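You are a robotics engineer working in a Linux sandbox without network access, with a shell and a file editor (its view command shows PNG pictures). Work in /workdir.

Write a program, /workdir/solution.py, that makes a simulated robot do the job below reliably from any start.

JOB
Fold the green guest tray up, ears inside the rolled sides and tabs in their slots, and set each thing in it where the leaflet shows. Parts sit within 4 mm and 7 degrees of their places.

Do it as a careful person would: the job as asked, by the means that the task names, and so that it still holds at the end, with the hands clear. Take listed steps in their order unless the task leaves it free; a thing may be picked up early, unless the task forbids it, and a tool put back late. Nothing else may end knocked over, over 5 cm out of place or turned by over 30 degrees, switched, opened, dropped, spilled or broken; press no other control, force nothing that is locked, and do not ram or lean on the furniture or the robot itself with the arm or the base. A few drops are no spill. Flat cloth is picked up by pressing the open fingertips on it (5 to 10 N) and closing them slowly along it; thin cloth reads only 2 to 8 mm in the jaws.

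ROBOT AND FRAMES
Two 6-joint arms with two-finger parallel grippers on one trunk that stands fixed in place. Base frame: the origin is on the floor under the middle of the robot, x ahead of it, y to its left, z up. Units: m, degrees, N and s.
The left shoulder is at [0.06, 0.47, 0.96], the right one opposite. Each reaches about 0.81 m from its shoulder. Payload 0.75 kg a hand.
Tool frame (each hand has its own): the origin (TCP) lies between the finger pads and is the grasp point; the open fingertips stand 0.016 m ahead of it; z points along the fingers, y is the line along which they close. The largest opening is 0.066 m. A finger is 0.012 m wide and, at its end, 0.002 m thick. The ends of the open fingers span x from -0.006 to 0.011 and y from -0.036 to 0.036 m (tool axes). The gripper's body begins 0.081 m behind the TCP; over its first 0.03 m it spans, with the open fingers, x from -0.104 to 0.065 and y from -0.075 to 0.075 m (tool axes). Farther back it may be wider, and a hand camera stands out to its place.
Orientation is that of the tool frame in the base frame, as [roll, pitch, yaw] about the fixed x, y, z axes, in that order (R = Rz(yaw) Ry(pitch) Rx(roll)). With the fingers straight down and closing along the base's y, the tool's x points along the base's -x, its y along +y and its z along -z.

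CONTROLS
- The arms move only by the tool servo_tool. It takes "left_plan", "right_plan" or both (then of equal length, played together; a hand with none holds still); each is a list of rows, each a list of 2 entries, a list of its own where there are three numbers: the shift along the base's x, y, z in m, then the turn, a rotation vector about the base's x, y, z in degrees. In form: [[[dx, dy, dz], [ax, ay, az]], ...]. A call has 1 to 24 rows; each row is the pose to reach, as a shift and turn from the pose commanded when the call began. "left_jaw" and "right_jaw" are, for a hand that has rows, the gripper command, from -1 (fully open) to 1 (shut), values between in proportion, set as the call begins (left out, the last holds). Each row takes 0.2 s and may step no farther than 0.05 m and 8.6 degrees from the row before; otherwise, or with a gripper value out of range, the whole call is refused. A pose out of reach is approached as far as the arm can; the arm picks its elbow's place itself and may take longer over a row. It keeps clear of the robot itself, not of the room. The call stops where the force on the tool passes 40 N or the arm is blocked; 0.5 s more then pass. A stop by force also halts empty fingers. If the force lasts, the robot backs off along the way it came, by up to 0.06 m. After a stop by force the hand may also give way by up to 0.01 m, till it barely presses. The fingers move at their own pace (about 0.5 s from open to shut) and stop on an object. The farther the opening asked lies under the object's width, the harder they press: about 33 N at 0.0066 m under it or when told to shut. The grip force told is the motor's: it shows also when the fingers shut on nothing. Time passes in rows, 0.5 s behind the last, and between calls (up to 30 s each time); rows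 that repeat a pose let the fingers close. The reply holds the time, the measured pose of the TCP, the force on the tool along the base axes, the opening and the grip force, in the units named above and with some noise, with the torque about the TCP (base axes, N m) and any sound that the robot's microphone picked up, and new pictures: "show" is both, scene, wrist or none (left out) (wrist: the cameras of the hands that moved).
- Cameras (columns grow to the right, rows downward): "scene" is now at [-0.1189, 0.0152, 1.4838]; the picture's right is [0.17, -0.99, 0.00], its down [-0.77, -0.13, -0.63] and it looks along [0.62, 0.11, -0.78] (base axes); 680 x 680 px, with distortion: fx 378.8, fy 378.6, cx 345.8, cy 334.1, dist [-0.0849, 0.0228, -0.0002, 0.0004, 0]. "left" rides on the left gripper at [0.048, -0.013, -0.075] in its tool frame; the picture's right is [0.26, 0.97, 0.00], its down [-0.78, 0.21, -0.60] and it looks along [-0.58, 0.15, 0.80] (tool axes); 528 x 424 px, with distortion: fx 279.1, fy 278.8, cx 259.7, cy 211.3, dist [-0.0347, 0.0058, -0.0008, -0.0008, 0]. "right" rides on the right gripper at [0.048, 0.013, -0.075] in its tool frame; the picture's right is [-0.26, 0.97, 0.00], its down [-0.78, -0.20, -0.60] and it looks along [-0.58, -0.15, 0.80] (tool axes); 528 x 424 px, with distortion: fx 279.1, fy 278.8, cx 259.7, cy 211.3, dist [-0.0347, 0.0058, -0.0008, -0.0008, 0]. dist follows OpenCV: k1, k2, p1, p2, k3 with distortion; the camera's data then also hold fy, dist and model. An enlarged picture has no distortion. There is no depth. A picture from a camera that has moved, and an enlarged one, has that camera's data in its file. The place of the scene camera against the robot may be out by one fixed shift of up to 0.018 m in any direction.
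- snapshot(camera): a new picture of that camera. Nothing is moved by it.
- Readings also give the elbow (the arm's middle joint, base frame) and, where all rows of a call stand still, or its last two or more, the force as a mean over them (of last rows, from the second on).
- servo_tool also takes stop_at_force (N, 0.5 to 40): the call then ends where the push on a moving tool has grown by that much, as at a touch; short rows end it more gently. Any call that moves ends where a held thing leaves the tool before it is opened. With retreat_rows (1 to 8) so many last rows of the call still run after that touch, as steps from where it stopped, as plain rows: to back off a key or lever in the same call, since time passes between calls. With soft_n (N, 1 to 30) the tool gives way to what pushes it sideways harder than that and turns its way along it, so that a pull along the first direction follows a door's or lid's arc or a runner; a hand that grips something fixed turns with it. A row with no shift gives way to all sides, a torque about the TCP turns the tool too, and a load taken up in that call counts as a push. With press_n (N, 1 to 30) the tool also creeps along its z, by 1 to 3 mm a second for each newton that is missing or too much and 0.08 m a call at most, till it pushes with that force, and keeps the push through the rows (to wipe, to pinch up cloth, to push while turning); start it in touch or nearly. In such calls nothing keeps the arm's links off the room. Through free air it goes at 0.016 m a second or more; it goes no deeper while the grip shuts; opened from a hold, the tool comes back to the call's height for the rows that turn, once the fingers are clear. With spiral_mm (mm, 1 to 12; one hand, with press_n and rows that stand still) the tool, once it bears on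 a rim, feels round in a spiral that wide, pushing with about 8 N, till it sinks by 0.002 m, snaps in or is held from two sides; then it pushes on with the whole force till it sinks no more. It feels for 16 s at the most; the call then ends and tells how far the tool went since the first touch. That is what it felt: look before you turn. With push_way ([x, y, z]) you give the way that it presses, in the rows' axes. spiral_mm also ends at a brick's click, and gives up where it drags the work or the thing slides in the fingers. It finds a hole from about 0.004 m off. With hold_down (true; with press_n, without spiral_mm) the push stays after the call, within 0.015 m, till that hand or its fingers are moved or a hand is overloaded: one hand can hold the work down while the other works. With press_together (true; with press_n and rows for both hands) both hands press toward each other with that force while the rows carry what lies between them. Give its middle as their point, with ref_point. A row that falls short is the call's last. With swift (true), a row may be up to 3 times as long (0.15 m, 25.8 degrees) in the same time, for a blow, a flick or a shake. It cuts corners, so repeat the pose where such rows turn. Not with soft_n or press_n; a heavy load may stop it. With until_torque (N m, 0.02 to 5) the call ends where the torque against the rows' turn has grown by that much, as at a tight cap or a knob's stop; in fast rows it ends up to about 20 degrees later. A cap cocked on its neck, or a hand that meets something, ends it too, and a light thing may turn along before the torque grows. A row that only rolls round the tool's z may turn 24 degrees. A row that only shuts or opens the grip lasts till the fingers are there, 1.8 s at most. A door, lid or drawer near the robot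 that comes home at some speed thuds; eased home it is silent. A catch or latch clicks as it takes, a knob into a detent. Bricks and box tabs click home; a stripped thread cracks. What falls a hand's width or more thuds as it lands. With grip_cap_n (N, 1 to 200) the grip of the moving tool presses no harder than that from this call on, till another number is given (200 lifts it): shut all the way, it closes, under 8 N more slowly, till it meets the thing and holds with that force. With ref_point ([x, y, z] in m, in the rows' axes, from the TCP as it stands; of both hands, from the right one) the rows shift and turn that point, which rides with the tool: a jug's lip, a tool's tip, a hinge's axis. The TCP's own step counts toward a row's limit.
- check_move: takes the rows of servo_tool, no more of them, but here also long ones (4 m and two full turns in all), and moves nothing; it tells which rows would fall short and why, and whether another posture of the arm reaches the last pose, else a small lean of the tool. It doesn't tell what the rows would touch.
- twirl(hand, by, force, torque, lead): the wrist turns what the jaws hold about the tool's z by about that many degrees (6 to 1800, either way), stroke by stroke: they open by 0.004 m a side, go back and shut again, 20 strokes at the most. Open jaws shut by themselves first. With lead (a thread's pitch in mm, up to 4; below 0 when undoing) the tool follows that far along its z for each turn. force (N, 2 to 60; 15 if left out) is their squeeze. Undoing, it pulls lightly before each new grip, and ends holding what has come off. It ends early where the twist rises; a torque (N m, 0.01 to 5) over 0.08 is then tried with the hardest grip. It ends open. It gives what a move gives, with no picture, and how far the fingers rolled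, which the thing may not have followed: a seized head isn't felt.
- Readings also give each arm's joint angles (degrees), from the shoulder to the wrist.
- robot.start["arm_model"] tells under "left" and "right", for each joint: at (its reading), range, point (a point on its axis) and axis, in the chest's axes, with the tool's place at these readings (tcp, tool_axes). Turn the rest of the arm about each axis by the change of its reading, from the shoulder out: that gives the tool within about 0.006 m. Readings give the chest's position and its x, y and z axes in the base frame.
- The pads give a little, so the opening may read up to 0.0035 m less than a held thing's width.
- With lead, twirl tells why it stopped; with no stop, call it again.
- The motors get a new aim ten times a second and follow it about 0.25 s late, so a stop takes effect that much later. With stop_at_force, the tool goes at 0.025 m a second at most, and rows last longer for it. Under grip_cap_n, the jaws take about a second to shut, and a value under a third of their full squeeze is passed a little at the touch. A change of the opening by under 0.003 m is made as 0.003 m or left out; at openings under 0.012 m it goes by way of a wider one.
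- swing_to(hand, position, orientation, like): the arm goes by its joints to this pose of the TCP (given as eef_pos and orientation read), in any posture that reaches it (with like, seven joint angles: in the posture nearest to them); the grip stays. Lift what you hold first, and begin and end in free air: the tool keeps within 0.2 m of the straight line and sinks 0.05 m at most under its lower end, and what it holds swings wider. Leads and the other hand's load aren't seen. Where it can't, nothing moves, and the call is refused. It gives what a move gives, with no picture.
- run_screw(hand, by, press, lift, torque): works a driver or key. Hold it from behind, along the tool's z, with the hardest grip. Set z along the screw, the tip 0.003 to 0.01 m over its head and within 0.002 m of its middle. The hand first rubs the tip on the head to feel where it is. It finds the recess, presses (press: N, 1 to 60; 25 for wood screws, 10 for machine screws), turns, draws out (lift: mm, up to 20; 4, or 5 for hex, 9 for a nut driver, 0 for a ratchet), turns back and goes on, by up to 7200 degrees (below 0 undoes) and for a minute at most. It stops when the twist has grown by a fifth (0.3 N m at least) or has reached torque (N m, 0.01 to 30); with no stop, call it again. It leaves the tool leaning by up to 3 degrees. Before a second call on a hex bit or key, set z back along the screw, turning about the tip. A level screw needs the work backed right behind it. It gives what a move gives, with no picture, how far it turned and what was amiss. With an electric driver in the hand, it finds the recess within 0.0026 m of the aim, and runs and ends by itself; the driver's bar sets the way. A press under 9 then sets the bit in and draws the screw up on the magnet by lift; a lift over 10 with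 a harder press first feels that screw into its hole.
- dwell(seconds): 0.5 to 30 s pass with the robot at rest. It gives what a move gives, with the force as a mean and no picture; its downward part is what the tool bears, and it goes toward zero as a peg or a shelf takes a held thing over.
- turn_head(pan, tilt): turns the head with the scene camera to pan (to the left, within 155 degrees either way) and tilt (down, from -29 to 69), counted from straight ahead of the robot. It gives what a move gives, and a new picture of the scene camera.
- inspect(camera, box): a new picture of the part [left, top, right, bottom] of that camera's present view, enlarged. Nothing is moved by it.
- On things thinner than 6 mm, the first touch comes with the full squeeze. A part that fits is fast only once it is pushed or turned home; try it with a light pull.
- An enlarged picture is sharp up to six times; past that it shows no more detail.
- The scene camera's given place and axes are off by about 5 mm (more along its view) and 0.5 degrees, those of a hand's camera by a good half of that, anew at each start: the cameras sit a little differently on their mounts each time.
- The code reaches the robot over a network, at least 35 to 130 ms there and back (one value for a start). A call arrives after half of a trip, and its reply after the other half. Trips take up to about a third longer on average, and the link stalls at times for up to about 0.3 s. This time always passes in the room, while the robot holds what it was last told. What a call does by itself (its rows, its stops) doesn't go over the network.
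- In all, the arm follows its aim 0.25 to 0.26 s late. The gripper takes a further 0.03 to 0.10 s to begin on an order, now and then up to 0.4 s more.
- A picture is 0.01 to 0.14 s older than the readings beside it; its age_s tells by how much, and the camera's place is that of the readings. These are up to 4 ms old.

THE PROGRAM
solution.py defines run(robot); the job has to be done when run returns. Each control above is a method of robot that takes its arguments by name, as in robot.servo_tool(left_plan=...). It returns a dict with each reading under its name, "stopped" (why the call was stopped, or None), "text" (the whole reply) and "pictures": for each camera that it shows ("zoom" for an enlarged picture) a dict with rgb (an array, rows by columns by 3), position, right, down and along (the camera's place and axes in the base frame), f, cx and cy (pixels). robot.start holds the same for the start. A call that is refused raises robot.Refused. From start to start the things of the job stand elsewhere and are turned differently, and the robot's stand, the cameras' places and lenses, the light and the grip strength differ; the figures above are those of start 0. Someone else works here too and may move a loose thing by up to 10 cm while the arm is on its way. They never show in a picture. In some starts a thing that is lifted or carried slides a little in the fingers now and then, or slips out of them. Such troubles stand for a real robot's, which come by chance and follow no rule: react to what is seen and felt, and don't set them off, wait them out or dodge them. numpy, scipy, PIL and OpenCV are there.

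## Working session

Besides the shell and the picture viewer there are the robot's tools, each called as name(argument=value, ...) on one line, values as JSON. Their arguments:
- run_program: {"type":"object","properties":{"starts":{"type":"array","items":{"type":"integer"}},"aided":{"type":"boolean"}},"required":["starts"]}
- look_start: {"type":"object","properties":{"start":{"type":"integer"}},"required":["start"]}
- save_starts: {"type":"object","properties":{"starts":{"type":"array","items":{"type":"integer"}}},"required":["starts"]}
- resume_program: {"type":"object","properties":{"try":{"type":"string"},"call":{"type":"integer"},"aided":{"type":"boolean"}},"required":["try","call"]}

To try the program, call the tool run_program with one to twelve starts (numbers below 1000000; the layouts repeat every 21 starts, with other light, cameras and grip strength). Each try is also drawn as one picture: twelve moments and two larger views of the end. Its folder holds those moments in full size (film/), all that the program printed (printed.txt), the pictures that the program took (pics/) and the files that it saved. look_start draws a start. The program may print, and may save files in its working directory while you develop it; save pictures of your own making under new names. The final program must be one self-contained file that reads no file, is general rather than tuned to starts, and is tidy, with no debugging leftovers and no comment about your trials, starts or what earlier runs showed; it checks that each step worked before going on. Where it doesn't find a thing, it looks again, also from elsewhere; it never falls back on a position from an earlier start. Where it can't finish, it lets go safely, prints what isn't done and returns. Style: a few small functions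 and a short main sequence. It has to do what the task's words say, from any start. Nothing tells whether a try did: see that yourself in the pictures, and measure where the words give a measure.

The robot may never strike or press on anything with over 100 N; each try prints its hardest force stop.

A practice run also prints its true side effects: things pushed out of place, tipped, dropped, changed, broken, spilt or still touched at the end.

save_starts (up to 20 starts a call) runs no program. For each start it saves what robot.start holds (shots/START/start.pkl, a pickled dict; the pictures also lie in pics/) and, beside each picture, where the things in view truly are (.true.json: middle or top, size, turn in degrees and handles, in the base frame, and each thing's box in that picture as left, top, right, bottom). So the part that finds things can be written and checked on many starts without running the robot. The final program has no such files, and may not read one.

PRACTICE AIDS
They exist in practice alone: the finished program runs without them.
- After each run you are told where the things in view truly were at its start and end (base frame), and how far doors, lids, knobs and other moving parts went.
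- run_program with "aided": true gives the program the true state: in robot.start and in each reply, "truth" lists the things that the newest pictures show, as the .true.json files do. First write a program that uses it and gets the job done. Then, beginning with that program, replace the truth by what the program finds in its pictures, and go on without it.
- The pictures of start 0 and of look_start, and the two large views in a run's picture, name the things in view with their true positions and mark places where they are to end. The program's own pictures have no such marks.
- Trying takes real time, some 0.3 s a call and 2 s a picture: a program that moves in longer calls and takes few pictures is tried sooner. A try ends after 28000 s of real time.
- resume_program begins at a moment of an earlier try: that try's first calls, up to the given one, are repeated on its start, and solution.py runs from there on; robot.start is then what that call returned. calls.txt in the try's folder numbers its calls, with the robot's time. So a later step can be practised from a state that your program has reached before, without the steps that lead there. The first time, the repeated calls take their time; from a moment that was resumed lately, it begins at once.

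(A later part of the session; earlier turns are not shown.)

View /workdir/runs/061_start2/film347.png

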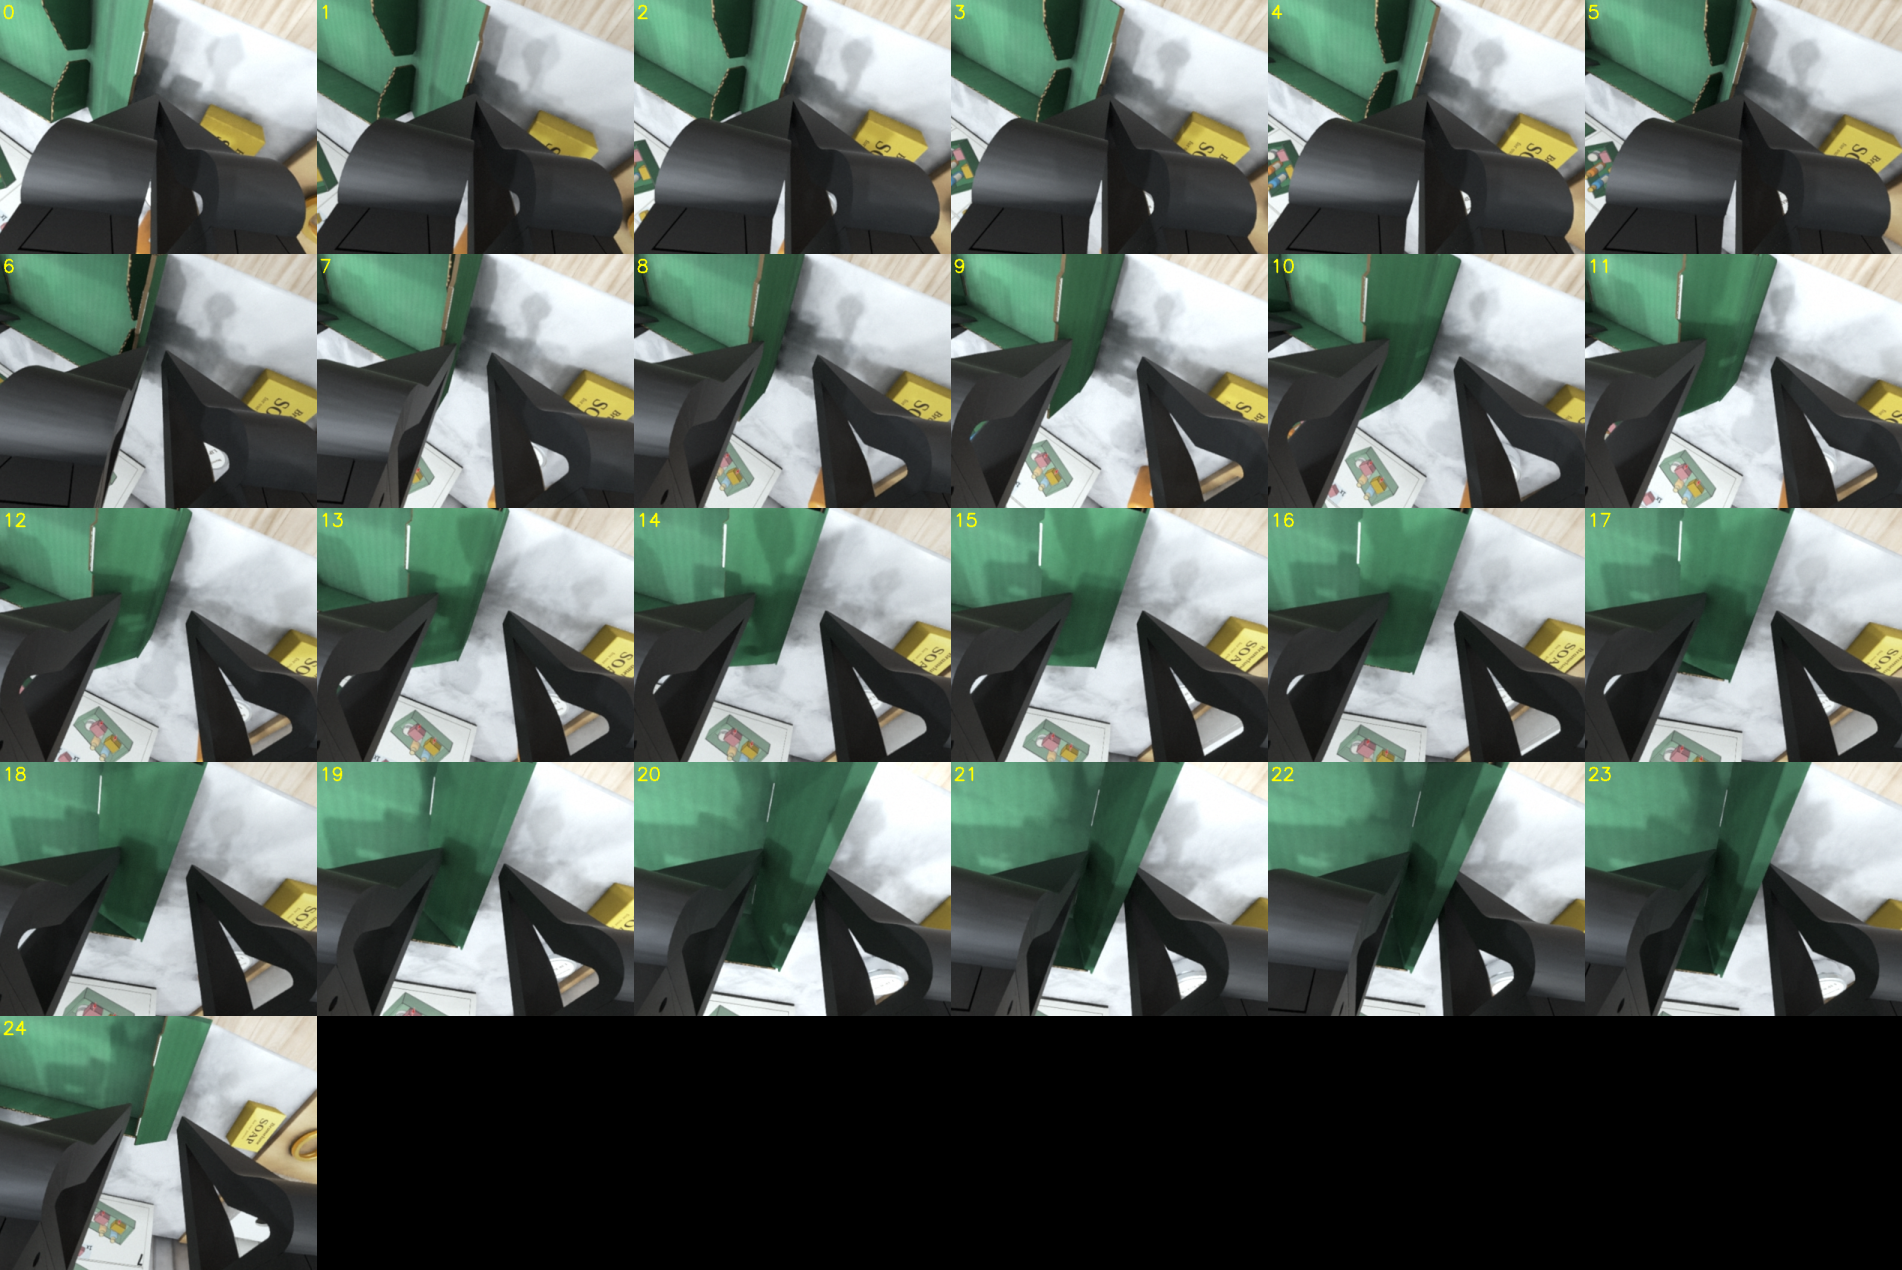

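```bash
cd /workdir && wc -l src/*.py h/*.py && cat src/00_head.py src/10_arm.py
```

```text
  113 src/00_head.py
  254 src/10_arm.py
  127 src/20_view.py
  155 src/30_tray.py
   68 src/40_calib.py
  112 src/50_things.py
   38 src/55_room.py
   75 src/60_plan.py
   90 src/65_bench.py
  121 src/70_fold.py
   86 src/75_steps.py
   60 src/80_carry.py
  128 src/85_order.py
   41 h/aided.py
   25 h/collect.py
   75 h/harness.py
    4 h/r.py
   23 h/trace.py
    9 h/x1.py
   12 h/x2.py
    8 h/x3.py
 1624 total
"""Fold the green guest tray and set the five things in it.

Lengths are in mm, angles in degrees, forces in N. The axes are those of the base frame,
with z counted from the table top. Poses are 4 x 4 matrices. A hand's pose is that of the
point between its fingertips.
"""
from copy import copy
from dataclasses import dataclass, field, replace
from itertools import islice, product

import cv2
import numpy as np
from scipy import ndimage
from scipy.optimize import least_squares
from scipy.spatial import cKDTree

TABLE_HEIGHT = 740.0
X, Y, Z = np.eye(3)
ZERO = np.zeros(3)


class Setback(Exception):
    """A step did not go as planned; look again and retry."""


class GiveUp(Exception):
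    """The job cannot be finished."""


# ---------------------------------------------------------------- geometry

def cos(angle):
    return np.cos(np.radians(angle))


def sin(angle):
    return np.sin(np.radians(angle))


def wrap(angle, period=360):
    return (angle + period / 2) % period - period / 2


def unit(vectors):
    return vectors / (np.linalg.norm(vectors, axis=-1, keepdims=True) + 1e-12)


def turn(axis, angle=1.0):
    """Rotation matrix for the rotation vector axis * angle."""
    return cv2.Rodrigues(np.radians(np.asarray(axis, float) * angle))[0]


def rotation_vector(rotation):
    return np.degrees(cv2.Rodrigues(np.ascontiguousarray(rotation))[0].ravel())


def frame(origin=ZERO, axes=np.eye(3)):
    pose = np.eye(4)
    pose[:3, :3], pose[:3, 3] = axes, origin
    return pose


def flat_pose(x, y, yaw, z=0.0):
    return frame([x, y, z], turn(Z, yaw))


def mirror(face, side):
    return np.diag([face, side, 1.0, 1.0])


def pointing(lean, toward, azimuth):
    """Axes of a hand that points down, its body leaning to one azimuth and its camera on another."""
    return turn(turn(Z, toward) @ Y, lean) @ turn(Z, azimuth + 180) @ turn(Y, 180)


def yaw_of(pose):
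    return np.degrees(np.arctan2(pose[1, 0], pose[0, 0]))


def nudge(change):
    """Pose for a shift and a rotation vector, given as six numbers."""
    return frame(change[:3], turn(change[3:]))


def swing(point, axis, angle):
    """Pose that turns space about a line."""
    rotation = turn(axis, angle)
    return frame(point - rotation @ point, rotation)


def inverse(pose):
    return frame(-pose[:3, :3].T @ pose[:3, 3], pose[:3, :3].T)


def apply(pose, points):
    return np.asarray(points) @ pose[:3, :3].T + pose[:3, 3]


def difference(start, end):
    """Shift and rotation vector that lead from one pose to another."""
    return end[:3, 3] - start[:3, 3], rotation_vector(end[:3, :3] @ start[:3, :3].T)


def apart(start, end):
    """Distance and angle between two poses."""
    return np.linalg.norm(difference(start, end), axis=1)


def blend(start, end, part):
    shift, rotation = difference(start, end)
    return frame(start[:3, 3] + part * shift, turn(rotation, part) @ start[:3, :3])


# ---------------------------------------------------------------- the arms

SHOULDER = np.array([60.0, 470.0, 960.0 - TABLE_HEIGHT])
UPPER_ARM, FOREARM, WRIST_TO_TIP, TCP_TO_TIP = 305.9, 300.0, 215.7, 16.0
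TOOL_IN_WRIST = np.array([[0.0, 0, 1], [0, 1, 0], [-1, 0, 0]])
WIDEST, CLEAR_HEIGHT = 66.0, 125.0
STIFFNESS = np.array([43, 265, 227, 10, 37, 10.4]) * np.pi / 180   # N m per degree
FRICTION = np.array([0.14, 0.107, 0.40, 0.18, 0.18, 0.12])         # degrees that a joint lags
LINK_MOMENTS = np.array([3.95, 2.6, 0.07])                         # N m, with the link level


def chain(side, joints):
    """Joint axes, a point on each, link directions and the hand's pose."""
    upper = turn(Z, joints[0]) @ turn(Y, joints[1])
    fore = upper @ turn(Y, joints[2] - 90)
    rolled = fore @ turn(X, joints[3])
    hand = rolled @ turn(Y, joints[4])
    shoulder = SHOULDER * [1, side, 1]
    elbow = shoulder + UPPER_ARM * upper[:, 2]
    wrist = elbow + FOREARM * fore[:, 0]
    axes = np.array([Z, upper[:, 1], upper[:, 1], fore[:, 0], rolled[:, 1], hand[:, 0]])
    points = np.array([shoulder, shoulder, elbow, wrist, wrist, wrist])
    links = np.array([upper[:, 2], fore[:, 0], hand[:, 0]])
    pose = frame(wrist + WRIST_TO_TIP * hand[:, 0], hand @ turn(X, joints[5]) @ TOOL_IN_WRIST)
    return axes, points, links, pose


def forward(side, joints):
    return chain(side, joints)[3]


def shoulder_to_wrist(side, pose):
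    return pose[:3, 3] - WRIST_TO_TIP * pose[:3, 2] - SHOULDER * [1, side, 1]


def solve(side, pose):
    """Joint angles for a pose, with the elbow up and the wrist bent forward."""
    way = shoulder_to_wrist(side, pose)
    span = min(np.linalg.norm(way), UPPER_ARM + FOREARM - 0.1)
    pan = np.degrees(np.arctan2(way[1], way[0]))
    rise = np.arctan2(way[2], np.hypot(way[0], way[1]))
    rise += np.arccos((UPPER_ARM**2 + span**2 - FOREARM**2) / (2 * UPPER_ARM * span))
    lean = 90 - np.degrees(rise)
    elbow = np.degrees(np.arccos((span**2 - UPPER_ARM**2 - FOREARM**2) / (2 * UPPER_ARM * FOREARM)))
    m = (turn(Z, pan) @ turn(Y, lean + elbow - 90)).T @ pose[:3, :3] @ TOOL_IN_WRIST.T
    wrist = np.arctan2([m[1, 0], np.hypot(m[0, 1], m[0, 2]), m[0, 1]], [-m[2, 0], m[0, 0], m[0, 2]])
    return np.r_[pan, lean, elbow, np.degrees(wrist)]


def sag(side, joints):
    """How far the arm's weight bends each joint."""
    axes, _, links, _ = chain(side, joints)
    carried = np.array([[1, 1, 1], [1, 1, 1], [0, 1, 1], [0, 0, 1], [0, 0, 1], [0, 0, 1]])
    return (axes @ np.cross(links, -Z).T * carried) @ LINK_MOMENTS / STIFFNESS


def wind_up(side, joints, force):
    """How far past its place each joint has to be aimed for the fingertips to exert a force."""
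    axes, points, _, pose = chain(side, joints)
    return (axes * np.cross(pose[:3, 3] - points, force)).sum(1) / 1000 / STIFFNESS


@dataclass
class Step:
    """A pose to move to, the opening to have on the way and the force to exert there."""
    pose: np.ndarray
    jaws: float
    force: np.ndarray = field(default_factory=ZERO.copy)
    pace: float = 20.0          # mm for each row
    exact: bool = False         # work off the hand's error there
    holding: bool = False       # something is carried and must not leave the fingers
    squeeze: float = 200.0      # the most that the fingers may press
    wait: float = 0.0           # seconds to stay there

    def moved(self, pose):
        """The step as seen from a frame in which its own has this pose, mirrored or not."""
        mirror = np.diag([1, np.sign(np.linalg.det(pose)), 1, 1])
        return replace(self, pose=pose @ self.pose @ mirror, force=pose[:3, :3] @ self.force)


class Hand:
    """One arm, with a model of its soft joints and of the errors of its readings."""

    def __init__(self, name, side, reply):
        self.name, self.side = name, side
        self.offsets, self.foot_error, self.mount_error = np.zeros(6), np.eye(4), np.eye(4)
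        self.extra_lag, self.drive = np.zeros(6), np.zeros(6)
        self.read(reply)
        self.resync()
        self.aim, self.force = self.joints, ZERO

    def read(self, reply):
        roll, pitch, yaw = reply[self.name + "_orientation"]
        tcp = frame(np.array(reply[self.name + "_eef_pos"]) * 1000 - TABLE_HEIGHT * Z,
                    turn(Z, yaw) @ turn(Y, pitch) @ turn(X, roll))
        self.reading = solve(self.side, tcp @ frame(TCP_TO_TIP * Z))
        self.opening = reply[self.name + "_opening"] * 1000

    @property
    def joints(self):
        return self.reading + self.offsets

    @property
    def pose(self):
        return self.pose_at(self.joints)

    def pose_at(self, joints):
        return self.foot_error @ forward(self.side, joints)

    def joints_for(self, pose):
        return solve(self.side, inverse(self.foot_error) @ pose)

    def camera(self, reading, stated):
        """True pose of the hand's camera, from the pose that the robot states for it."""
        mount = inverse(forward(self.side, reading)) @ stated
        return self.pose_at(reading + self.offsets) @ mount @ self.mount_error

    def resync(self):
        """Take over the robot's command after it has reset it to the measured pose."""
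        self.command = self.tcp(self.reading - sag(self.side, self.joints))

    def learn(self):
        """Put half of an error down to friction and half to the command not being where it was thought."""
        extra = self.extra_lag + self.drive * (self.aim - self.joints) / 2
        self.extra_lag = np.clip(extra, -0.12, 0.12)
        shift, rotation = difference(self.tcp(self.aim - self.offsets), self.tcp(self.reading))
        self.command = frame(self.command[:3, 3] + shift / 2, turn(rotation, 0.5) @ self.command[:3, :3])

    def tcp(self, reading):
        return forward(self.side, reading) @ frame(-TCP_TO_TIP * Z)

    def targets(self, steps):
        """One pair of joint angles and force for each row on the way through the steps."""
        pose, force, targets = self.pose_at(self.aim), self.force, []
        for step in steps:
            distance, angle = apart(pose, step.pose)
            count = int(np.ceil(max(distance / step.pace, angle / 5,
                                    np.linalg.norm(step.force - force) / 4, 1)))
            parts = np.arange(1, count + 1) / count
            for part in np.r_[parts[:-1], 1 - np.array([0.45, 0.18, 0.06, 0]) / count] if step.exact else parts:
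                targets.append((self.joints_for(blend(pose, step.pose, part)),
                                force + part * (step.force - force)))
            pose, force = step.pose, step.force
        return targets

    def rows(self, targets, moving):
        """Rows for servo_tool, with sag, friction and the wanted force allowed for."""
        start, rows, self.drive = self.command, [], np.zeros(6)
        before = self.joints + wind_up(self.side, self.joints, self.force)
        for self.aim, self.force in targets:
            wanted = self.aim + wind_up(self.side, self.aim, self.force)
            self.drive, before = np.clip(self.drive + (wanted - before) / 0.06, -1, 1) * moving, wanted
            bend = sag(self.side, self.aim)
            lag = FRICTION + self.extra_lag + [0, 0.66 * abs(bend[1]), 0, 0, 0, 0]
            tcp = self.tcp(wanted - self.offsets - bend + self.drive * lag)
            excess = max(apart(self.command, tcp) / [48, 8.3])
            self.command = tcp if excess < 1 else blend(self.command, tcp, 1 / excess)
            shift, rotation = difference(start, self.command)
            rows.append([list(shift / 1000), list(rotation)])
        return rows


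class Rig:
    """The robot: two hands, of which one moves at a time, and the cameras."""

    def __init__(self, robot):
        self.robot = robot
        self.hands = [Hand("left", 1, robot.start), Hand("right", -1, robot.start)]
        self.scene_error = np.eye(4)
        self.scene_picture = robot.start["pictures"]["scene"]

    def other(self, hand):
        return self.hands[hand is self.hands[0]]

    def call(self, control, **arguments):
        reply = getattr(self.robot, control)(**arguments)
        for hand in self.hands:
            if hand.name + "_eef_pos" in reply:
                hand.read(reply)
        return reply

    def play(self, hand, targets, step):
        """Move a hand through the targets while the other one keeps its pose and its push."""
        idle = self.other(hand)
        while targets:
            batch, targets = targets[:24], targets[24:]
            plans = {hand.name + "_plan": hand.rows(batch, True),
                     idle.name + "_plan": idle.rows([(idle.aim, idle.force)] * len(batch), False),
                     hand.name + "_jaw": float(np.clip(1 - 2 * step.jaws / WIDEST, -1, 1))}
            stopped = self.call("servo_tool", grip_cap_n=step.squeeze, **plans)["stopped"]
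            if not stopped:
                continue
            hand.resync()
            idle.resync()
            if step.holding or "held thing" not in stopped:
                hand.aim, hand.force = hand.joints, ZERO
                raise Setback(stopped)
            done = np.argmin([apart(hand.pose, hand.pose_at(aim))[0] for aim, _ in batch])
            targets = batch[min(done + 1, len(batch) - 1):] + targets

    def settle(self, hand, step):
        """Work off what is left of a hand's error in free air."""
        for _ in range(3):
            if (apart(hand.pose, step.pose) < [1, 0.6]).all():
                return
            hand.learn()
            self.play(hand, [(hand.aim, hand.force)] * 2, step)

    def follow(self, hand, steps):
        """Move a hand through steps, in as few calls as they allow."""
        pending = []
        for step, following in zip(steps, steps[1:] + [None]):
            pending.append(step)
            if step.exact or step.wait or not following or following.jaws != step.jaws:
                self.play(hand, hand.targets(pending + [step]), step)
                pending = []
            if step.exact:
                self.settle(hand, step)
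            if step.wait:
                self.call("dwell", seconds=step.wait)

    def travel(self, hand, step):
        """Swing a hand by its joints to a step, high over the table on the way."""
        start, goal = hand.pose_at(hand.aim), step.pose.copy()
        start[2, 3], goal[2, 3] = max(start[2, 3], CLEAR_HEIGHT), max(goal[2, 3], CLEAR_HEIGHT)
        first, last = hand.joints_for(start), hand.joints_for(goal)
        route = [hand.pose_at(joints) for joints in np.linspace(first, last, int(np.abs(last - first).max() // 10) + 2)]
        for pose, height in zip(route, np.linspace(start[2, 3], goal[2, 3], len(route))):
            pose[2, 3] = max(pose[2, 3], height)
        self.follow(hand, [replace(step, pose=pose, pace=30, exact=False) for pose in route] + [step])

    def park(self, hand):
        pose = frame([330, 450 * hand.side, 190], pointing(0, 0, 180 - 30 * hand.side))
        if apart(hand.pose, pose)[0] > 20:
            self.travel(hand, Step(pose, WIDEST))

    def hand_view(self, hand):
        view = View(self.robot.snapshot(camera=hand.name)["pictures"][hand.name])
        view.pose = hand.camera(hand.reading, view.stated)
        return view

    def turn_head(self, pan, tilt):
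        self.scene_picture = self.call("turn_head", pan=pan, tilt=tilt)["pictures"]["scene"]
        return View(self.scene_picture, self.scene_error)

    def zoom(self, point, size):
        """Enlarged view of the scene camera, so many mm across at a point."""
        whole = View(self.scene_picture, self.scene_error)
        half = whole.focal[0] * size / 2 / ((point - whole.eye) @ whole.pose[:3, 2])
        middle = np.clip(whole.project(point), half, np.array(whole.rgb.shape[1::-1]) - 1 - half)
        reply = self.robot.inspect(camera="scene", box=[int(edge) for edge in np.r_[middle - half, middle + half]])
        return View(reply["pictures"]["zoom"], self.scene_error)
```

```bash
cd /workdir && cat src/20_view.py src/30_tray.py
```

```text
# ---------------------------------------------------------------- pictures

class View:
    """A picture without distortion, and the pose of the camera that took it."""

    def __init__(self, picture, error=np.eye(4)):
        self.focal = np.array([picture["f"], picture.get("fy") or picture["f"]])
        self.centre = np.array([picture["cx"], picture["cy"]])
        self.rgb = np.asarray(picture["rgb"])
        if picture.get("dist") is not None:
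            lens = np.vstack([np.column_stack([np.diag(self.focal), self.centre]), Z])
            self.rgb = cv2.undistort(self.rgb, lens, np.array(picture["dist"], float))
        self.rgb = self.rgb.astype(np.float32)
        axes = np.column_stack([picture[name] for name in ("right", "down", "along")])
        self.stated = frame(np.array(picture["position"]) * 1000 - TABLE_HEIGHT * Z, axes)
        self.pose = error @ self.stated

    @property
    def eye(self):
        return self.pose[:3, 3]

    def project(self, points):
        local = (points - self.eye) @ self.pose[:3, :3]
        return self.centre + self.focal * local[..., :2] / np.maximum(local[..., 2:], 5)

    def rays(self, pixels):
        slopes = (pixels - self.centre) / self.focal
        return slopes @ self.pose[:3, :2].T + self.pose[:3, 2]

    def on_level(self, pixels, height=0.0):
        """Where the rays through these pixels meet a level plane."""
        rays = self.rays(pixels)
        return self.eye + rays * (height - self.eye[2]) / np.minimum(rays[..., 2:], -1e-3)

    def sample(self, image, pixels):
        return ndimage.map_coordinates(image, [pixels[..., 1], pixels[..., 0]], order=1, mode="nearest")

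    def contains(self, pixels, border=4):
        return ((pixels > border) & (pixels < np.array(self.rgb.shape[1::-1]) - 1 - border)).all(-1)

    def paint(self, polygons):
        """Mask of the pixels covered by polygons in space."""
        mask = np.zeros(self.rgb.shape[:2], np.uint8)
        for polygon in polygons:
            corners = np.clip(self.project(polygon), -3e4, 3e4)
            cv2.fillPoly(mask, [np.round(corners * 16).astype(np.int32)], 1, shift=4)
        return mask > 0


def opened(mask, width):
    return cv2.morphologyEx(mask.astype(np.uint8), cv2.MORPH_OPEN, np.ones((width, width), np.uint8)) > 0


def grown(mask, width):
    return cv2.dilate(mask.astype(np.uint8), np.ones((2 * width + 1,) * 2, np.uint8)) > 0


def blobs(mask, smallest):
    """Masks of the connected parts of a mask, the largest first."""
    _, labels, stats, _ = cv2.connectedComponentsWithStats(mask.astype(np.uint8), connectivity=4)
    areas = stats[1:, cv2.CC_STAT_AREA]
    return [labels == index + 1 for index in np.argsort(-areas) if areas[index] >= smallest]


def pixels_of(mask):
    return np.argwhere(mask)[:, ::-1].astype(float)


def borders(view, strength, inside):
    """Points where an image falls off steeply beside a mask, with the outward normals there."""
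    smooth = cv2.GaussianBlur(strength, (0, 0), 0.9)
    fall = -np.dstack(np.gradient(smooth)[::-1])
    steep = np.linalg.norm(fall, axis=2)
    candidates = grown(inside, 3) & (steep > 2) & (steep > 0.12 * smooth)
    points, normals = pixels_of(candidates), unit(fall[candidates])
    before, here, after = (view.sample(steep, points + k * normals) for k in (-1, 0, 1))
    points += normals * (0.5 * (before - after) / np.minimum(before - 2 * here + after, -1e-6))[:, None]
    within = view.sample(smooth, points - 2.5 * normals)
    beyond = np.minimum(*(view.sample(smooth, points + k * normals) for k in (1.5, 3)))
    good = (here >= before) & (here > after) & (beyond < 0.5 * within) & view.contains(points)
    good &= view.sample(inside.astype(np.float32), points - 2.5 * normals) > 0.5
    return points[good], normals[good]


def match(view, seen, outline, gate):
    """Pair border points with the nearest like-facing points of an outline in space."""
    (pixels, normals), (points, tangents, outwards) = seen, outline
    drawn = view.project(points)
    along = unit(view.project(points + tangents) - drawn)
    across = along[:, ::-1] * [1, -1]
    across *= np.sign(((view.project(points + outwards) - drawn) * across).sum(1))[:, None]
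    spacing = 2 * view.focal[0] / np.linalg.norm(points - view.eye, axis=1).min()
    weight = 2 * gate + 2 * spacing
    distance, nearest = cKDTree(np.c_[drawn, weight * across]).query(np.c_[pixels, weight * normals])
    miss = ((drawn[nearest] - pixels) * across[nearest]).sum(1)
    good = (distance < 1.3 * gate + spacing) & (np.abs(miss) < gate)
    return good, nearest, across[nearest]


def fit(model, sights, prior, spread, gates, start=None):
    """Adjust numbers so that outlines meet the borders seen.

    model(numbers) gives a pair of camera pose and thing's pose for each sight, which is a view,
    its border points and the thing's outline. Returns the numbers and each sight's share of
    border points that were met.
    """
    def misses(numbers, pairs, gate):
        errors = [(numbers - prior) / spread]
        for (view, _, _), (camera, thing), (points, pixels, across) in zip(sights, model(numbers), pairs):
            view.pose = camera
            miss = ((view.project(apply(thing, points)) - pixels) * across).sum(1) / (0.3 * gate)
            errors.append(np.sign(miss) * np.sqrt(np.log1p(miss**2) * 40 / (len(miss) + 100)))
        return np.concatenate(errors)

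    numbers, shares = np.array(prior if start is None else start, float), []
    for gate in gates:
        pairs, shares = [], []
        for (view, seen, outline), (camera, thing) in zip(sights, model(numbers)):
            view.pose = inverse(thing) @ camera
            good, nearest, across = match(view, seen, outline, gate)
            pairs.append((outline[0][nearest[good]], seen[0][good], across[good]))
            shares.append(good.sum() / max(len(good), 1))
        numbers = least_squares(misses, numbers, x_scale=spread, max_nfev=6, args=(pairs, gate)).x
    misses(numbers, pairs, gates[-1])
    return numbers, np.array(shares)


# ---------------------------------------------------------------- the tray

CARD = 1.6
HALF_WIDTH, HALF_LENGTH, WALL = 56.0, 105.9, 42.1
EAR_CREASE, END_FLAP = 103.5, 87.1
FRONT, BACK, LEFT, RIGHT = -1, 1, 1, -1
STANDING = 58.0             # from this angle on a long wall can be gripped
UPRIGHT = 83.0              # from this angle on its ears lie low enough for an end to roll over them


@dataclass
class Panel:
    """A panel as it lies in the flat blank, and the crease that joins it to its parent."""
    parent: object
    pivot: tuple
    axis: np.ndarray
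    corners: np.ndarray


def blank_panels():
    def flat(corners, face=1, side=1):
        return np.array([[x * face, y * side, CARD / 2] for x, y in corners])

    def strip(near, far, near_half, far_half, side):
        return flat([(-near_half, near), (near_half, near), (far_half, far), (-far_half, far)], side=side)

    panels = {"base": Panel(None, (0, 0), Z, strip(-105.9, 105.9, 56, 56, 1))}
    for face in (FRONT, BACK):
        corners = flat([(56, -103.5), (98.2, -103.5), (98.2, 103.5), (56, 103.5)], face)
        panels["wall", face] = Panel("base", (56 * face, 0), -face * Y, corners)
    for face, side in product((FRONT, BACK), (LEFT, RIGHT)):
        corners = flat([(58, 103.5), (96.5, 103.5), (94.4, 130), (81.1, 155.2), (62, 155.2)], face, side)
        panels["ear", face, side] = Panel(("wall", face), (0, EAR_CREASE * side), side * X, corners)
    for side in (LEFT, RIGHT):
        panels["outer", side] = Panel("base", (0, 105.9 * side), side * X, strip(105.9, 147.9, 56.4, 56.4, side))
        panels["top", side] = Panel(("outer", side), (0, 147.9 * side), side * X, strip(147.9, 152.6, 55.4, 55.4, side))
        panels["inner", side] = Panel(("top", side), (0, 152.6 * side), side * X,
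                                      strip(152.6, 193, 53.4, 50.7, side))
    return panels


PANELS = blank_panels()
SLOTS = [np.array([[x * face, y * side, CARD] for x, y in ((17.6, 99.3), (41.3, 99.3), (41.3, 102.8), (17.6, 102.8))])
         for face, side in product((FRONT, BACK), (LEFT, RIGHT))]


def rim(corners, spacing=3.0):
    """Points along a polygon's edges, with the edges' directions and the way out of the polygon."""
    points, tangents, outwards = [], [], []
    for start, end in zip(corners, np.roll(corners, -1, 0)):
        count = int(np.linalg.norm(end - start) / spacing) + 1
        tangent, away = unit(end - start), start - corners.mean(0)
        points.append(start + np.outer((np.arange(count) + 0.5) / count, end - start))
        tangents.append([tangent] * count)
        outwards.append([unit(away - tangent * (away @ tangent))] * count)
    return np.vstack(points), np.vstack(tangents), np.vstack(outwards)


def joined(outlines):
    return tuple(np.vstack(part) for part in zip(*outlines))


RIMS = {name: rim(panel.corners) for name, panel in PANELS.items()}
SLOT_RIMS = joined((points, tangents, -outwards) for points, tangents, outwards in map(rim, SLOTS))


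@dataclass
class Tray:
    """The tray's pose (x to the back, y to the left) and the angle of each crease."""
    pose: np.ndarray
    angles: dict = field(default_factory=lambda: dict.fromkeys(PANELS, 0.0))

    def placed(self, name):
        """Pose that takes a panel from the flat blank to its place in the tray's frame."""
        panel = PANELS[name]
        if panel.parent is None:
            return np.eye(4)
        return self.placed(panel.parent) @ swing(np.r_[panel.pivot, CARD / 2], panel.axis, self.angles[name])

    def locked(self, side):
        return sum(self.angles[name, side] for name in ("outer", "top", "inner")) > 255

    def polygons(self):
        return [apply(self.pose @ self.placed(name), panel.corners) for name, panel in PANELS.items()]

    def outline(self, view):
        """The edges that bound the tray in a view, in the tray's frame."""
        eye, outlines, polygons = apply(inverse(self.pose), view.eye), [], []
        for name, (points, tangents, outwards) in RIMS.items():
            pose = self.placed(name)
            facing = np.sign(apply(inverse(pose), eye)[2] - CARD / 2)
            polygons.append(apply(pose, PANELS[name].corners))
            outlines.append((apply(pose, points + facing * CARD / 2 * Z),
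                             tangents @ pose[:3, :3].T, outwards @ pose[:3, :3].T))
        points, tangents, outwards = joined(outlines)
        free = ~np.any([in_line(eye, polygon, points + 3 * outwards) for polygon in polygons], 0)
        return joined([SLOT_RIMS, (points[free], tangents[free], outwards[free])])


def in_line(eye, polygon, points):
    """Which points lie before or behind a convex polygon, as seen from the eye."""
    sides = np.cross(polygon - eye, np.roll(polygon, -1, 0) - eye)
    return ((points - eye) @ sides.T * np.sign(sides[0] @ (polygon[2] - eye)) > 0).all(1)


def green(view):
    red, grn, blue = cv2.split(cv2.GaussianBlur(view.rgb, (0, 0), 0.8))
    return (grn - red > 0.16 * grn + 3) & (grn > 1.05 * blue)


def gripper(view):
    """Mask of the dark parts of the robot."""
    smooth = cv2.GaussianBlur(view.rgb, (0, 0), 0.8)
    return opened((smooth.max(2) < 105) & (np.ptp(smooth, axis=2) < 0.3 * smooth.max(2) + 4) & ~green(view), 5)


def card_mask(view, tray, slack):
    """The green in a view that belongs to the tray and not to the leaflet."""
    expected = grown(view.paint(tray.polygons()), slack)
    mask = np.zeros_like(expected)
    for blob in blobs(green(view), 60):
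        if expected[blob].mean() > 0.5:
            mask |= blob
    return mask


def card_sight(view, tray, slack):
    points, normals = borders(view, view.rgb[..., 1] - view.rgb[..., 0], card_mask(view, tray, slack))
    clear = view.sample(grown(gripper(view), 3).astype(np.float32), points) < 0.5
    return view, (points[clear], normals[clear]), tray.outline(view)


def spread_on_table(view, mask):
    """Middle, direction of the short axis and area of a mask that is laid on the table."""
    points = view.on_level(pixels_of(mask))
    weights = ((points - view.eye) @ view.pose[:3, 2])**3 / (view.eye[2] * view.focal.prod())
    middle = np.average(points, 0, weights)
    short = np.linalg.eigh(np.cov(points[:, :2].T, aweights=weights))[1][:, 0]
    return middle, wrap(np.degrees(np.arctan2(short[1], short[0])), 180), weights.sum()


def roughly_place(view, tray):
    """Shift and turn the tray onto the largest green patch that lies on the table."""
    patches = [spread_on_table(view, blob) for blob in blobs(grown(opened(green(view), 3), 1), 800)[:12]]
    patches = [patch for patch in patches if patch[0][0] < 620 and patch[2] > 15000]
    if not patches:
        raise Setback("the tray is not in view")
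    middle, direction, _ = max(patches, key=lambda patch: patch[2])
    tray.pose = flat_pose(*middle[:2], direction)
    for _ in range(2):
        drawn, drawn_direction, _ = spread_on_table(view, view.paint(tray.polygons()))
        x, y, _ = tray.pose[:3, 3] + middle - drawn
        tray.pose = flat_pose(x, y, yaw_of(tray.pose) + wrap(direction - drawn_direction, 180))
```

```bash
cd /workdir && cat src/60_plan.py src/65_bench.py src/70_fold.py
```

```text
# ---------------------------------------------------------------- room for the hands

@dataclass
class Box:
    """Something to keep clear of: a box in a frame of its own, widened all round by a radius."""
    low: tuple
    high: tuple
    pose: np.ndarray = field(default_factory=frame)
    radius: float = 0.0

    def distance(self, points):
        local = apply(inverse(self.pose), points)
        x, y, z = np.maximum(self.low - local, local - self.high).T
        aside = np.hypot(np.maximum(x, 0), np.maximum(y, 0)) + np.minimum(np.maximum(x, y), 0) - self.radius
        return (np.hypot(np.maximum(aside, 0), np.maximum(z, 0)) + np.minimum(np.maximum(aside, z), 0)).min()


def hull(near, far, depths, spacing):
    """Points on a solid that has a rectangle (x, y, x, y) at each of two depths."""
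    near, far = np.r_[near, depths[0]], np.r_[far, depths[1]]
    size = np.r_[np.maximum(near[2:4] - near[:2], far[2:4] - far[:2]), abs(depths[1] - depths[0])]
    grid = np.array(list(product(*(np.linspace(0, 1, int(length / spacing) + 2) for length in size))))
    grid = grid[(grid % 1 == 0).any(1)]
    sections = near + grid[:, 2:] * (far - near)
    return np.c_[sections[:, :2] + grid[:, :2] * (sections[:, 2:4] - sections[:, :2]), sections[:, 4]]


FINGER = np.vstack([hull((-3, 0, 8, 2), (-28, 6, 28, 26), (0, -66), 7),
                    hull((-22, 7, 22, 27), (-22, 7, 22, 27), (-66, -86), 12)])
BODY = np.vstack([hull(section, section, depths, spacing) for section, depths, spacing in (
    ((-22, -76, 26, 76), (-86, -114), 10), ((26, -25, 65, 25), (-82, -106), 10), ((-122, -24, -66, 24), (-108, -156), 14),
    ((-66, -20, -20, 20), (-128, -148), 14), ((-44, -30, 26, 30), (-114, -246), 20))])
JOINT_LOW, JOINT_HIGH = np.array([-150, -20, 0, -160, 14, -162]), np.array([150, 79, 170, 160, 122, 162])
ENOUGH, SNUG, TOO_TIGHT = 8.0, 2.0, -8.0


def hand_points(step):
    finger = FINGER + step.jaws / 2 * Y
    return apply(step.pose, np.vstack([BODY, finger, finger * [1, -1, 1]]))


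class OtherHand:
    """The hand that stands still, as something to keep clear of."""

    def __init__(self, step):
        self.points = cKDTree(hand_points(step))

    def distance(self, points):
        return min(self.points.query(points, distance_upper_bound=30)[0].min(), 30) - 7


def margin(side, steps, obstacles, touchable):
    """The least room, in mm or degrees, to the arm's limits and the obstacles; fingers may meet the touchable."""
    least = ENOUGH
    for step in steps:
        joints = solve(side, step.pose)
        least = min(least, 602 - np.linalg.norm(shoulder_to_wrist(side, step.pose)),
                    *(joints - JOINT_LOW), *(JOINT_HIGH - joints))
    if least < 0:
        return least
    points = np.array([hand_points(step) for step in steps])
    whole, body = points.reshape(-1, 3), points[:, :len(BODY)].reshape(-1, 3)
    return min([least] + [box.distance(whole) for box in obstacles] + [box.distance(body) for box in touchable])


def roomiest(options, room, enough=ENOUGH):
    """The first option that leaves enough room, or else the one that leaves the most; and that room."""
    best = None, -np.inf
    for option in options:
        best = max(best, (option, room(option)), key=lambda result: result[1])
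        if best[1] >= enough:
            break
    return best


# ---------------------------------------------------------------- the workplace

@dataclass
class Move:
    room: float
    side: int
    steps: list


@dataclass
class Bench:
    """What is known of the workplace."""
    rig: Rig
    tray: Tray
    things: list
    edge: float                 # x of the table's front edge
    board: float                # y at which the next workplace begins
    leaflet: np.ndarray
    right_end: float            # y down to which the table is known to reach
    place: np.ndarray = None    # where the tray is folded

    def fixtures(self):
        leaning = frame(axes=turn(Y, 21))
        return [Box((-400, -700, -200), (175, 700, 90)), Box((0, -210, 0), (150, 210, 320), self.leaflet @ leaning),
                Box((0, 55, 0), (5, 600, 340), frame([self.edge + 270, self.board, 0]) @ leaning),
                Box((self.edge + 8, self.board, -50), (self.edge + 400, self.board + 700, 10)),
                Box((self.edge + 90, self.board + 6, 0), (self.edge + 300, self.board + 700, 47)),
                Box((self.edge + 40, self.board + 18, 0), (self.edge + 400, self.board + 700, 35)),
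                Box((self.edge + 395, -900, -50), (self.edge + 600, 900, 900))]

    def obstacles(self, but=None, padding=0):
        return self.fixtures() + [box for thing in self.things if thing is not but for box in boxes_of(thing, padding)]

    def table(self):
        return Box((self.edge, -900, -50), (900, 900, 0))

    def panels(self, padding):
        return [Box(panel.corners.min(0) - padding * Z, panel.corners.max(0) + padding * Z, self.tray.pose @ self.tray.placed(name))
                for name, panel in PANELS.items()]

    def sides(self):
        """Both sides, that on which the tray lies first."""
        return (LEFT, RIGHT) if self.tray.pose[1, 3] > 0 else (RIGHT, LEFT)

    def hand(self, side):
        return self.rig.hands[side == RIGHT]

    def choose(self, side, options, beside=()):
        """The move for one hand that has room. Moves are lists of steps in the tray's frame."""
        obstacles = self.obstacles(padding=-TOO_TIGHT) + [OtherHand(step.moved(self.tray.pose)) for step in beside]
        touchable = self.panels(1) + [self.table()]
        steps, room = roomiest(options, lambda steps: margin(side, moved(steps, self.tray.pose), obstacles, touchable), SNUG)
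        return Move(room, side, steps)

    def choose_pair(self, holds, works, sides):
        """A hold for one hand and a move beside it for the other, which is on one of the sides."""
        def pairs():
            for side in sides:
                for steps in holds(-side):
                    hold = self.choose(-side, [steps])
                    yield hold, self.choose(side, works(side), steps[-1:]) if hold.room > TOO_TIGHT else hold

        return roomiest(pairs(), lambda pair: min(move.room for move in pair), SNUG)[0]

    def make(self, move):
        """Go to the start of a move, check on the tray from there and make the move."""
        if move.room <= TOO_TIGHT:
            raise Setback("there is no room for the hand")
        self.rig.travel(self.hand(move.side), move.steps[0].moved(self.tray.pose))
        self.check_tray(self.hand(move.side))
        self.go(move.side, move.steps)

    def make_pair(self, holds, works, sides):
        hold, work = self.choose_pair(holds, works, sides)
        self.make(hold)
        self.make(work)
        self.go(hold.side, let_go(hold.steps[-1]))

    def go(self, side, steps):
        self.rig.follow(self.hand(side), moved(steps, self.tray.pose))


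def boxes_of(thing, padding):
    length, width, height = thing.size
    if not thing.round:
        return [Box((-length / 2, -width / 2, 0), (length / 2, width / 2, height + padding), thing.pose, padding)]
    drums = [(width, 56), (CAP_WIDTH, height)] if thing.bottle else [(width, height)]
    return [Box(ZERO, (0, 0, top + padding), thing.pose, across / 2 + padding) for across, top in drums]


# ---------------------------------------------------------------- folding moves
# A move is worked out at a site: x points outward from a crease, y along it, z up.

SET_TIME = 8.0              # a crease that is held bent this long springs back less
WALL_TORQUE = 125.0         # N mm at which the crease of a long wall gives


def wall_site(face, side):
    return mirror(face, side) @ frame([HALF_WIDTH, 0, CARD / 2])


def end_site(side):
    return mirror(1, side) @ flat_pose(0, HALF_LENGTH, 90, CARD / 2)


def arc(angle, radius, along=0.0):
    return np.array([radius * cos(angle), along, radius * sin(angle)])


def tilted(tilt, lean):
    """Axes of a hand that closes across a crease, its body tilted outward and leaning along it."""
    return turn(Y, tilt) @ turn(X, -lean) @ np.array([Y, X, -Z]).T


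def touching(point, axes, jaws, spot=(3, 0, 0), **how):
    """Step that brings a spot of the hand to a point."""
    return Step(frame(point - axes @ spot, axes), jaws, **how)


def backed(step, distance, **how):
    return replace(step, pose=step.pose @ frame(-distance * Z), **how)


def raised(step, height, **how):
    return replace(step, pose=frame(height * Z) @ step.pose, **how)


def moved(steps, pose):
    return [step.moved(pose) for step in steps]


def hold_down(side, x, y, lean, force, tilt=0, jaws=0):
    """Press the fingertips on the card."""
    down = touching([x, y, CARD], tilted(tilt, lean), jaws, (8, 0, 0))
    steps = [raised(down, 90), raised(down, 7, exact=True),
             replace(down, force=-3 * Z, pace=3), replace(down, force=-force * Z)]
    return moved(steps, mirror(1, side))


def let_go(step):
    """Take the hand off what it presses on or pinches."""
    eased = replace(step, force=ZERO, holding=False, exact=False)
    if step.holding:
        return [eased, replace(eased, jaws=30), backed(eased, 70, jaws=30)]
    return [eased, raised(eased, 90)]


def pinch(angle, along, lean):
    """Take a long wall between the fingers."""
    there = touching(arc(angle, 22, along), tilted(90 - angle, lean), 30)
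    shut = replace(there, jaws=0, holding=True)
    return [backed(there, 70), backed(there, 25, exact=True), replace(there, exact=True), shut, shut]


def sweep_wall(start, along, tilt, lean):
    """Lift a long wall by its edge with the outer finger and bend it far over, so that it stays up."""
    axes = tilted(tilt, lean)
    depth = min(12, WIDEST * sin(tilt) - 3.5)

    def at(angle, point, **how):
        return touching(point, axes, WIDEST, (3, WIDEST / 2, np.interp(angle, [50, 75], [-depth, 0])), **how)

    edge, off = arc(start, WALL, along), (6 + depth * sin(tilt)) * X
    steps = [at(0, edge + off + 75 * Z), at(0, edge + off + 20 * Z, exact=True), at(0, edge + off, exact=True)]
    for angle in (4, 10, 20, 30, 40, 50, 60, 75, 90, 105, 120, 132, 143):
        radius, early = np.interp(angle, [45, 75], [WALL, 32]), np.interp(angle, [30, 60], [1, 0])
        spring = WALL_TORQUE * min((angle - start) / (0.75 * start + 12), 1) / radius
        if angle > start + 3:
            steps.append(at(angle, arc(angle, radius, along), force=arc(angle + 90, spring) - 1.2 * early * X, pace=5))
    steps[-1].wait = SET_TIME
    steps += [at(90, arc(angle, 32, along), pace=10) for angle in (120, 100, 80, 60, 50)]
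    return steps + [at(90, np.array([35, along, 75]))]


def comb_ear(lean):
    """Comb the ear of an upright wall inward with the inner finger, and bend it on against the wall."""
    def at(inward, beyond, jaws, height=18, **how):
        return touching([-inward, EAR_CREASE + beyond, height], tilted(6, lean), jaws, **how)

    return [at(-48, 30, 46, 90), at(-48, 30, 46, exact=True),
            at(-15, 30, 46, pace=6), at(1, 19, 46, pace=6), at(8, 0, 46, pace=6),
            at(15, -10, 36, pace=4), at(15, -24, 36, pace=4), at(11, -24, 24), at(5, -24, 12), at(7, -20, 22), at(7, -20, 22, 90, pace=10)]


def keep_upright(wall, along, lean):
    """Hold the tray by a long wall and keep that wall upright."""
    steps = pinch(wall, along, lean)
    for angle in np.linspace(wall, 90, 4):
        steps.append(touching(arc(angle, 22, along), tilted(90 - angle, lean), 0, force=-7 * Z, holding=True))
    return steps


def roll_flap(start, tilt):
    """Stand an end flap up with the inner finger, roll it over and down, and pinch it home."""
    def inner(point, tilt, jaws=42, depth=0, pace=6, **how):
        return touching(point, tilted(tilt, 0), jaws, (3, -jaws / 2 - depth / 2, -depth), pace=pace, **how)

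    def astride(outward, height, jaws, **how):
        return touching([outward, 0, height], tilted(0, 0), jaws, pace=3, **how)

    edge = arc(start, END_FLAP)
    steps = [inner(edge + [9, 0, 60], tilt, 0, 12, 20), inner(edge + 9 * X, tilt, 0, 12, 20, exact=True)]
    for part in np.linspace(0, 1, 9):
        angle, late = start + part * (80 - start), max(2 * part - 1, 0)
        steps.append(inner(arc(angle, END_FLAP - 11 * late), tilt, 42 * late, 12 * (1 - late), force=arc(angle + 120, 1 - late / 2)))
    steps += [inner([-2, 0, 44] + arc(90 + angle, 27), tilt * max(0, 1 - angle / 80), force=arc(180 + angle, 1))
              for angle in range(0, 121, 15)]
    steps += [astride(-5, 22, 36), astride(-6, 6, 32), astride(-4, 6, 22), astride(-2.5, 6, 0, squeeze=4, wait=2), astride(-2.5, 6, 30)]
    return steps + [raised(steps[-1], 90, pace=15)]
```

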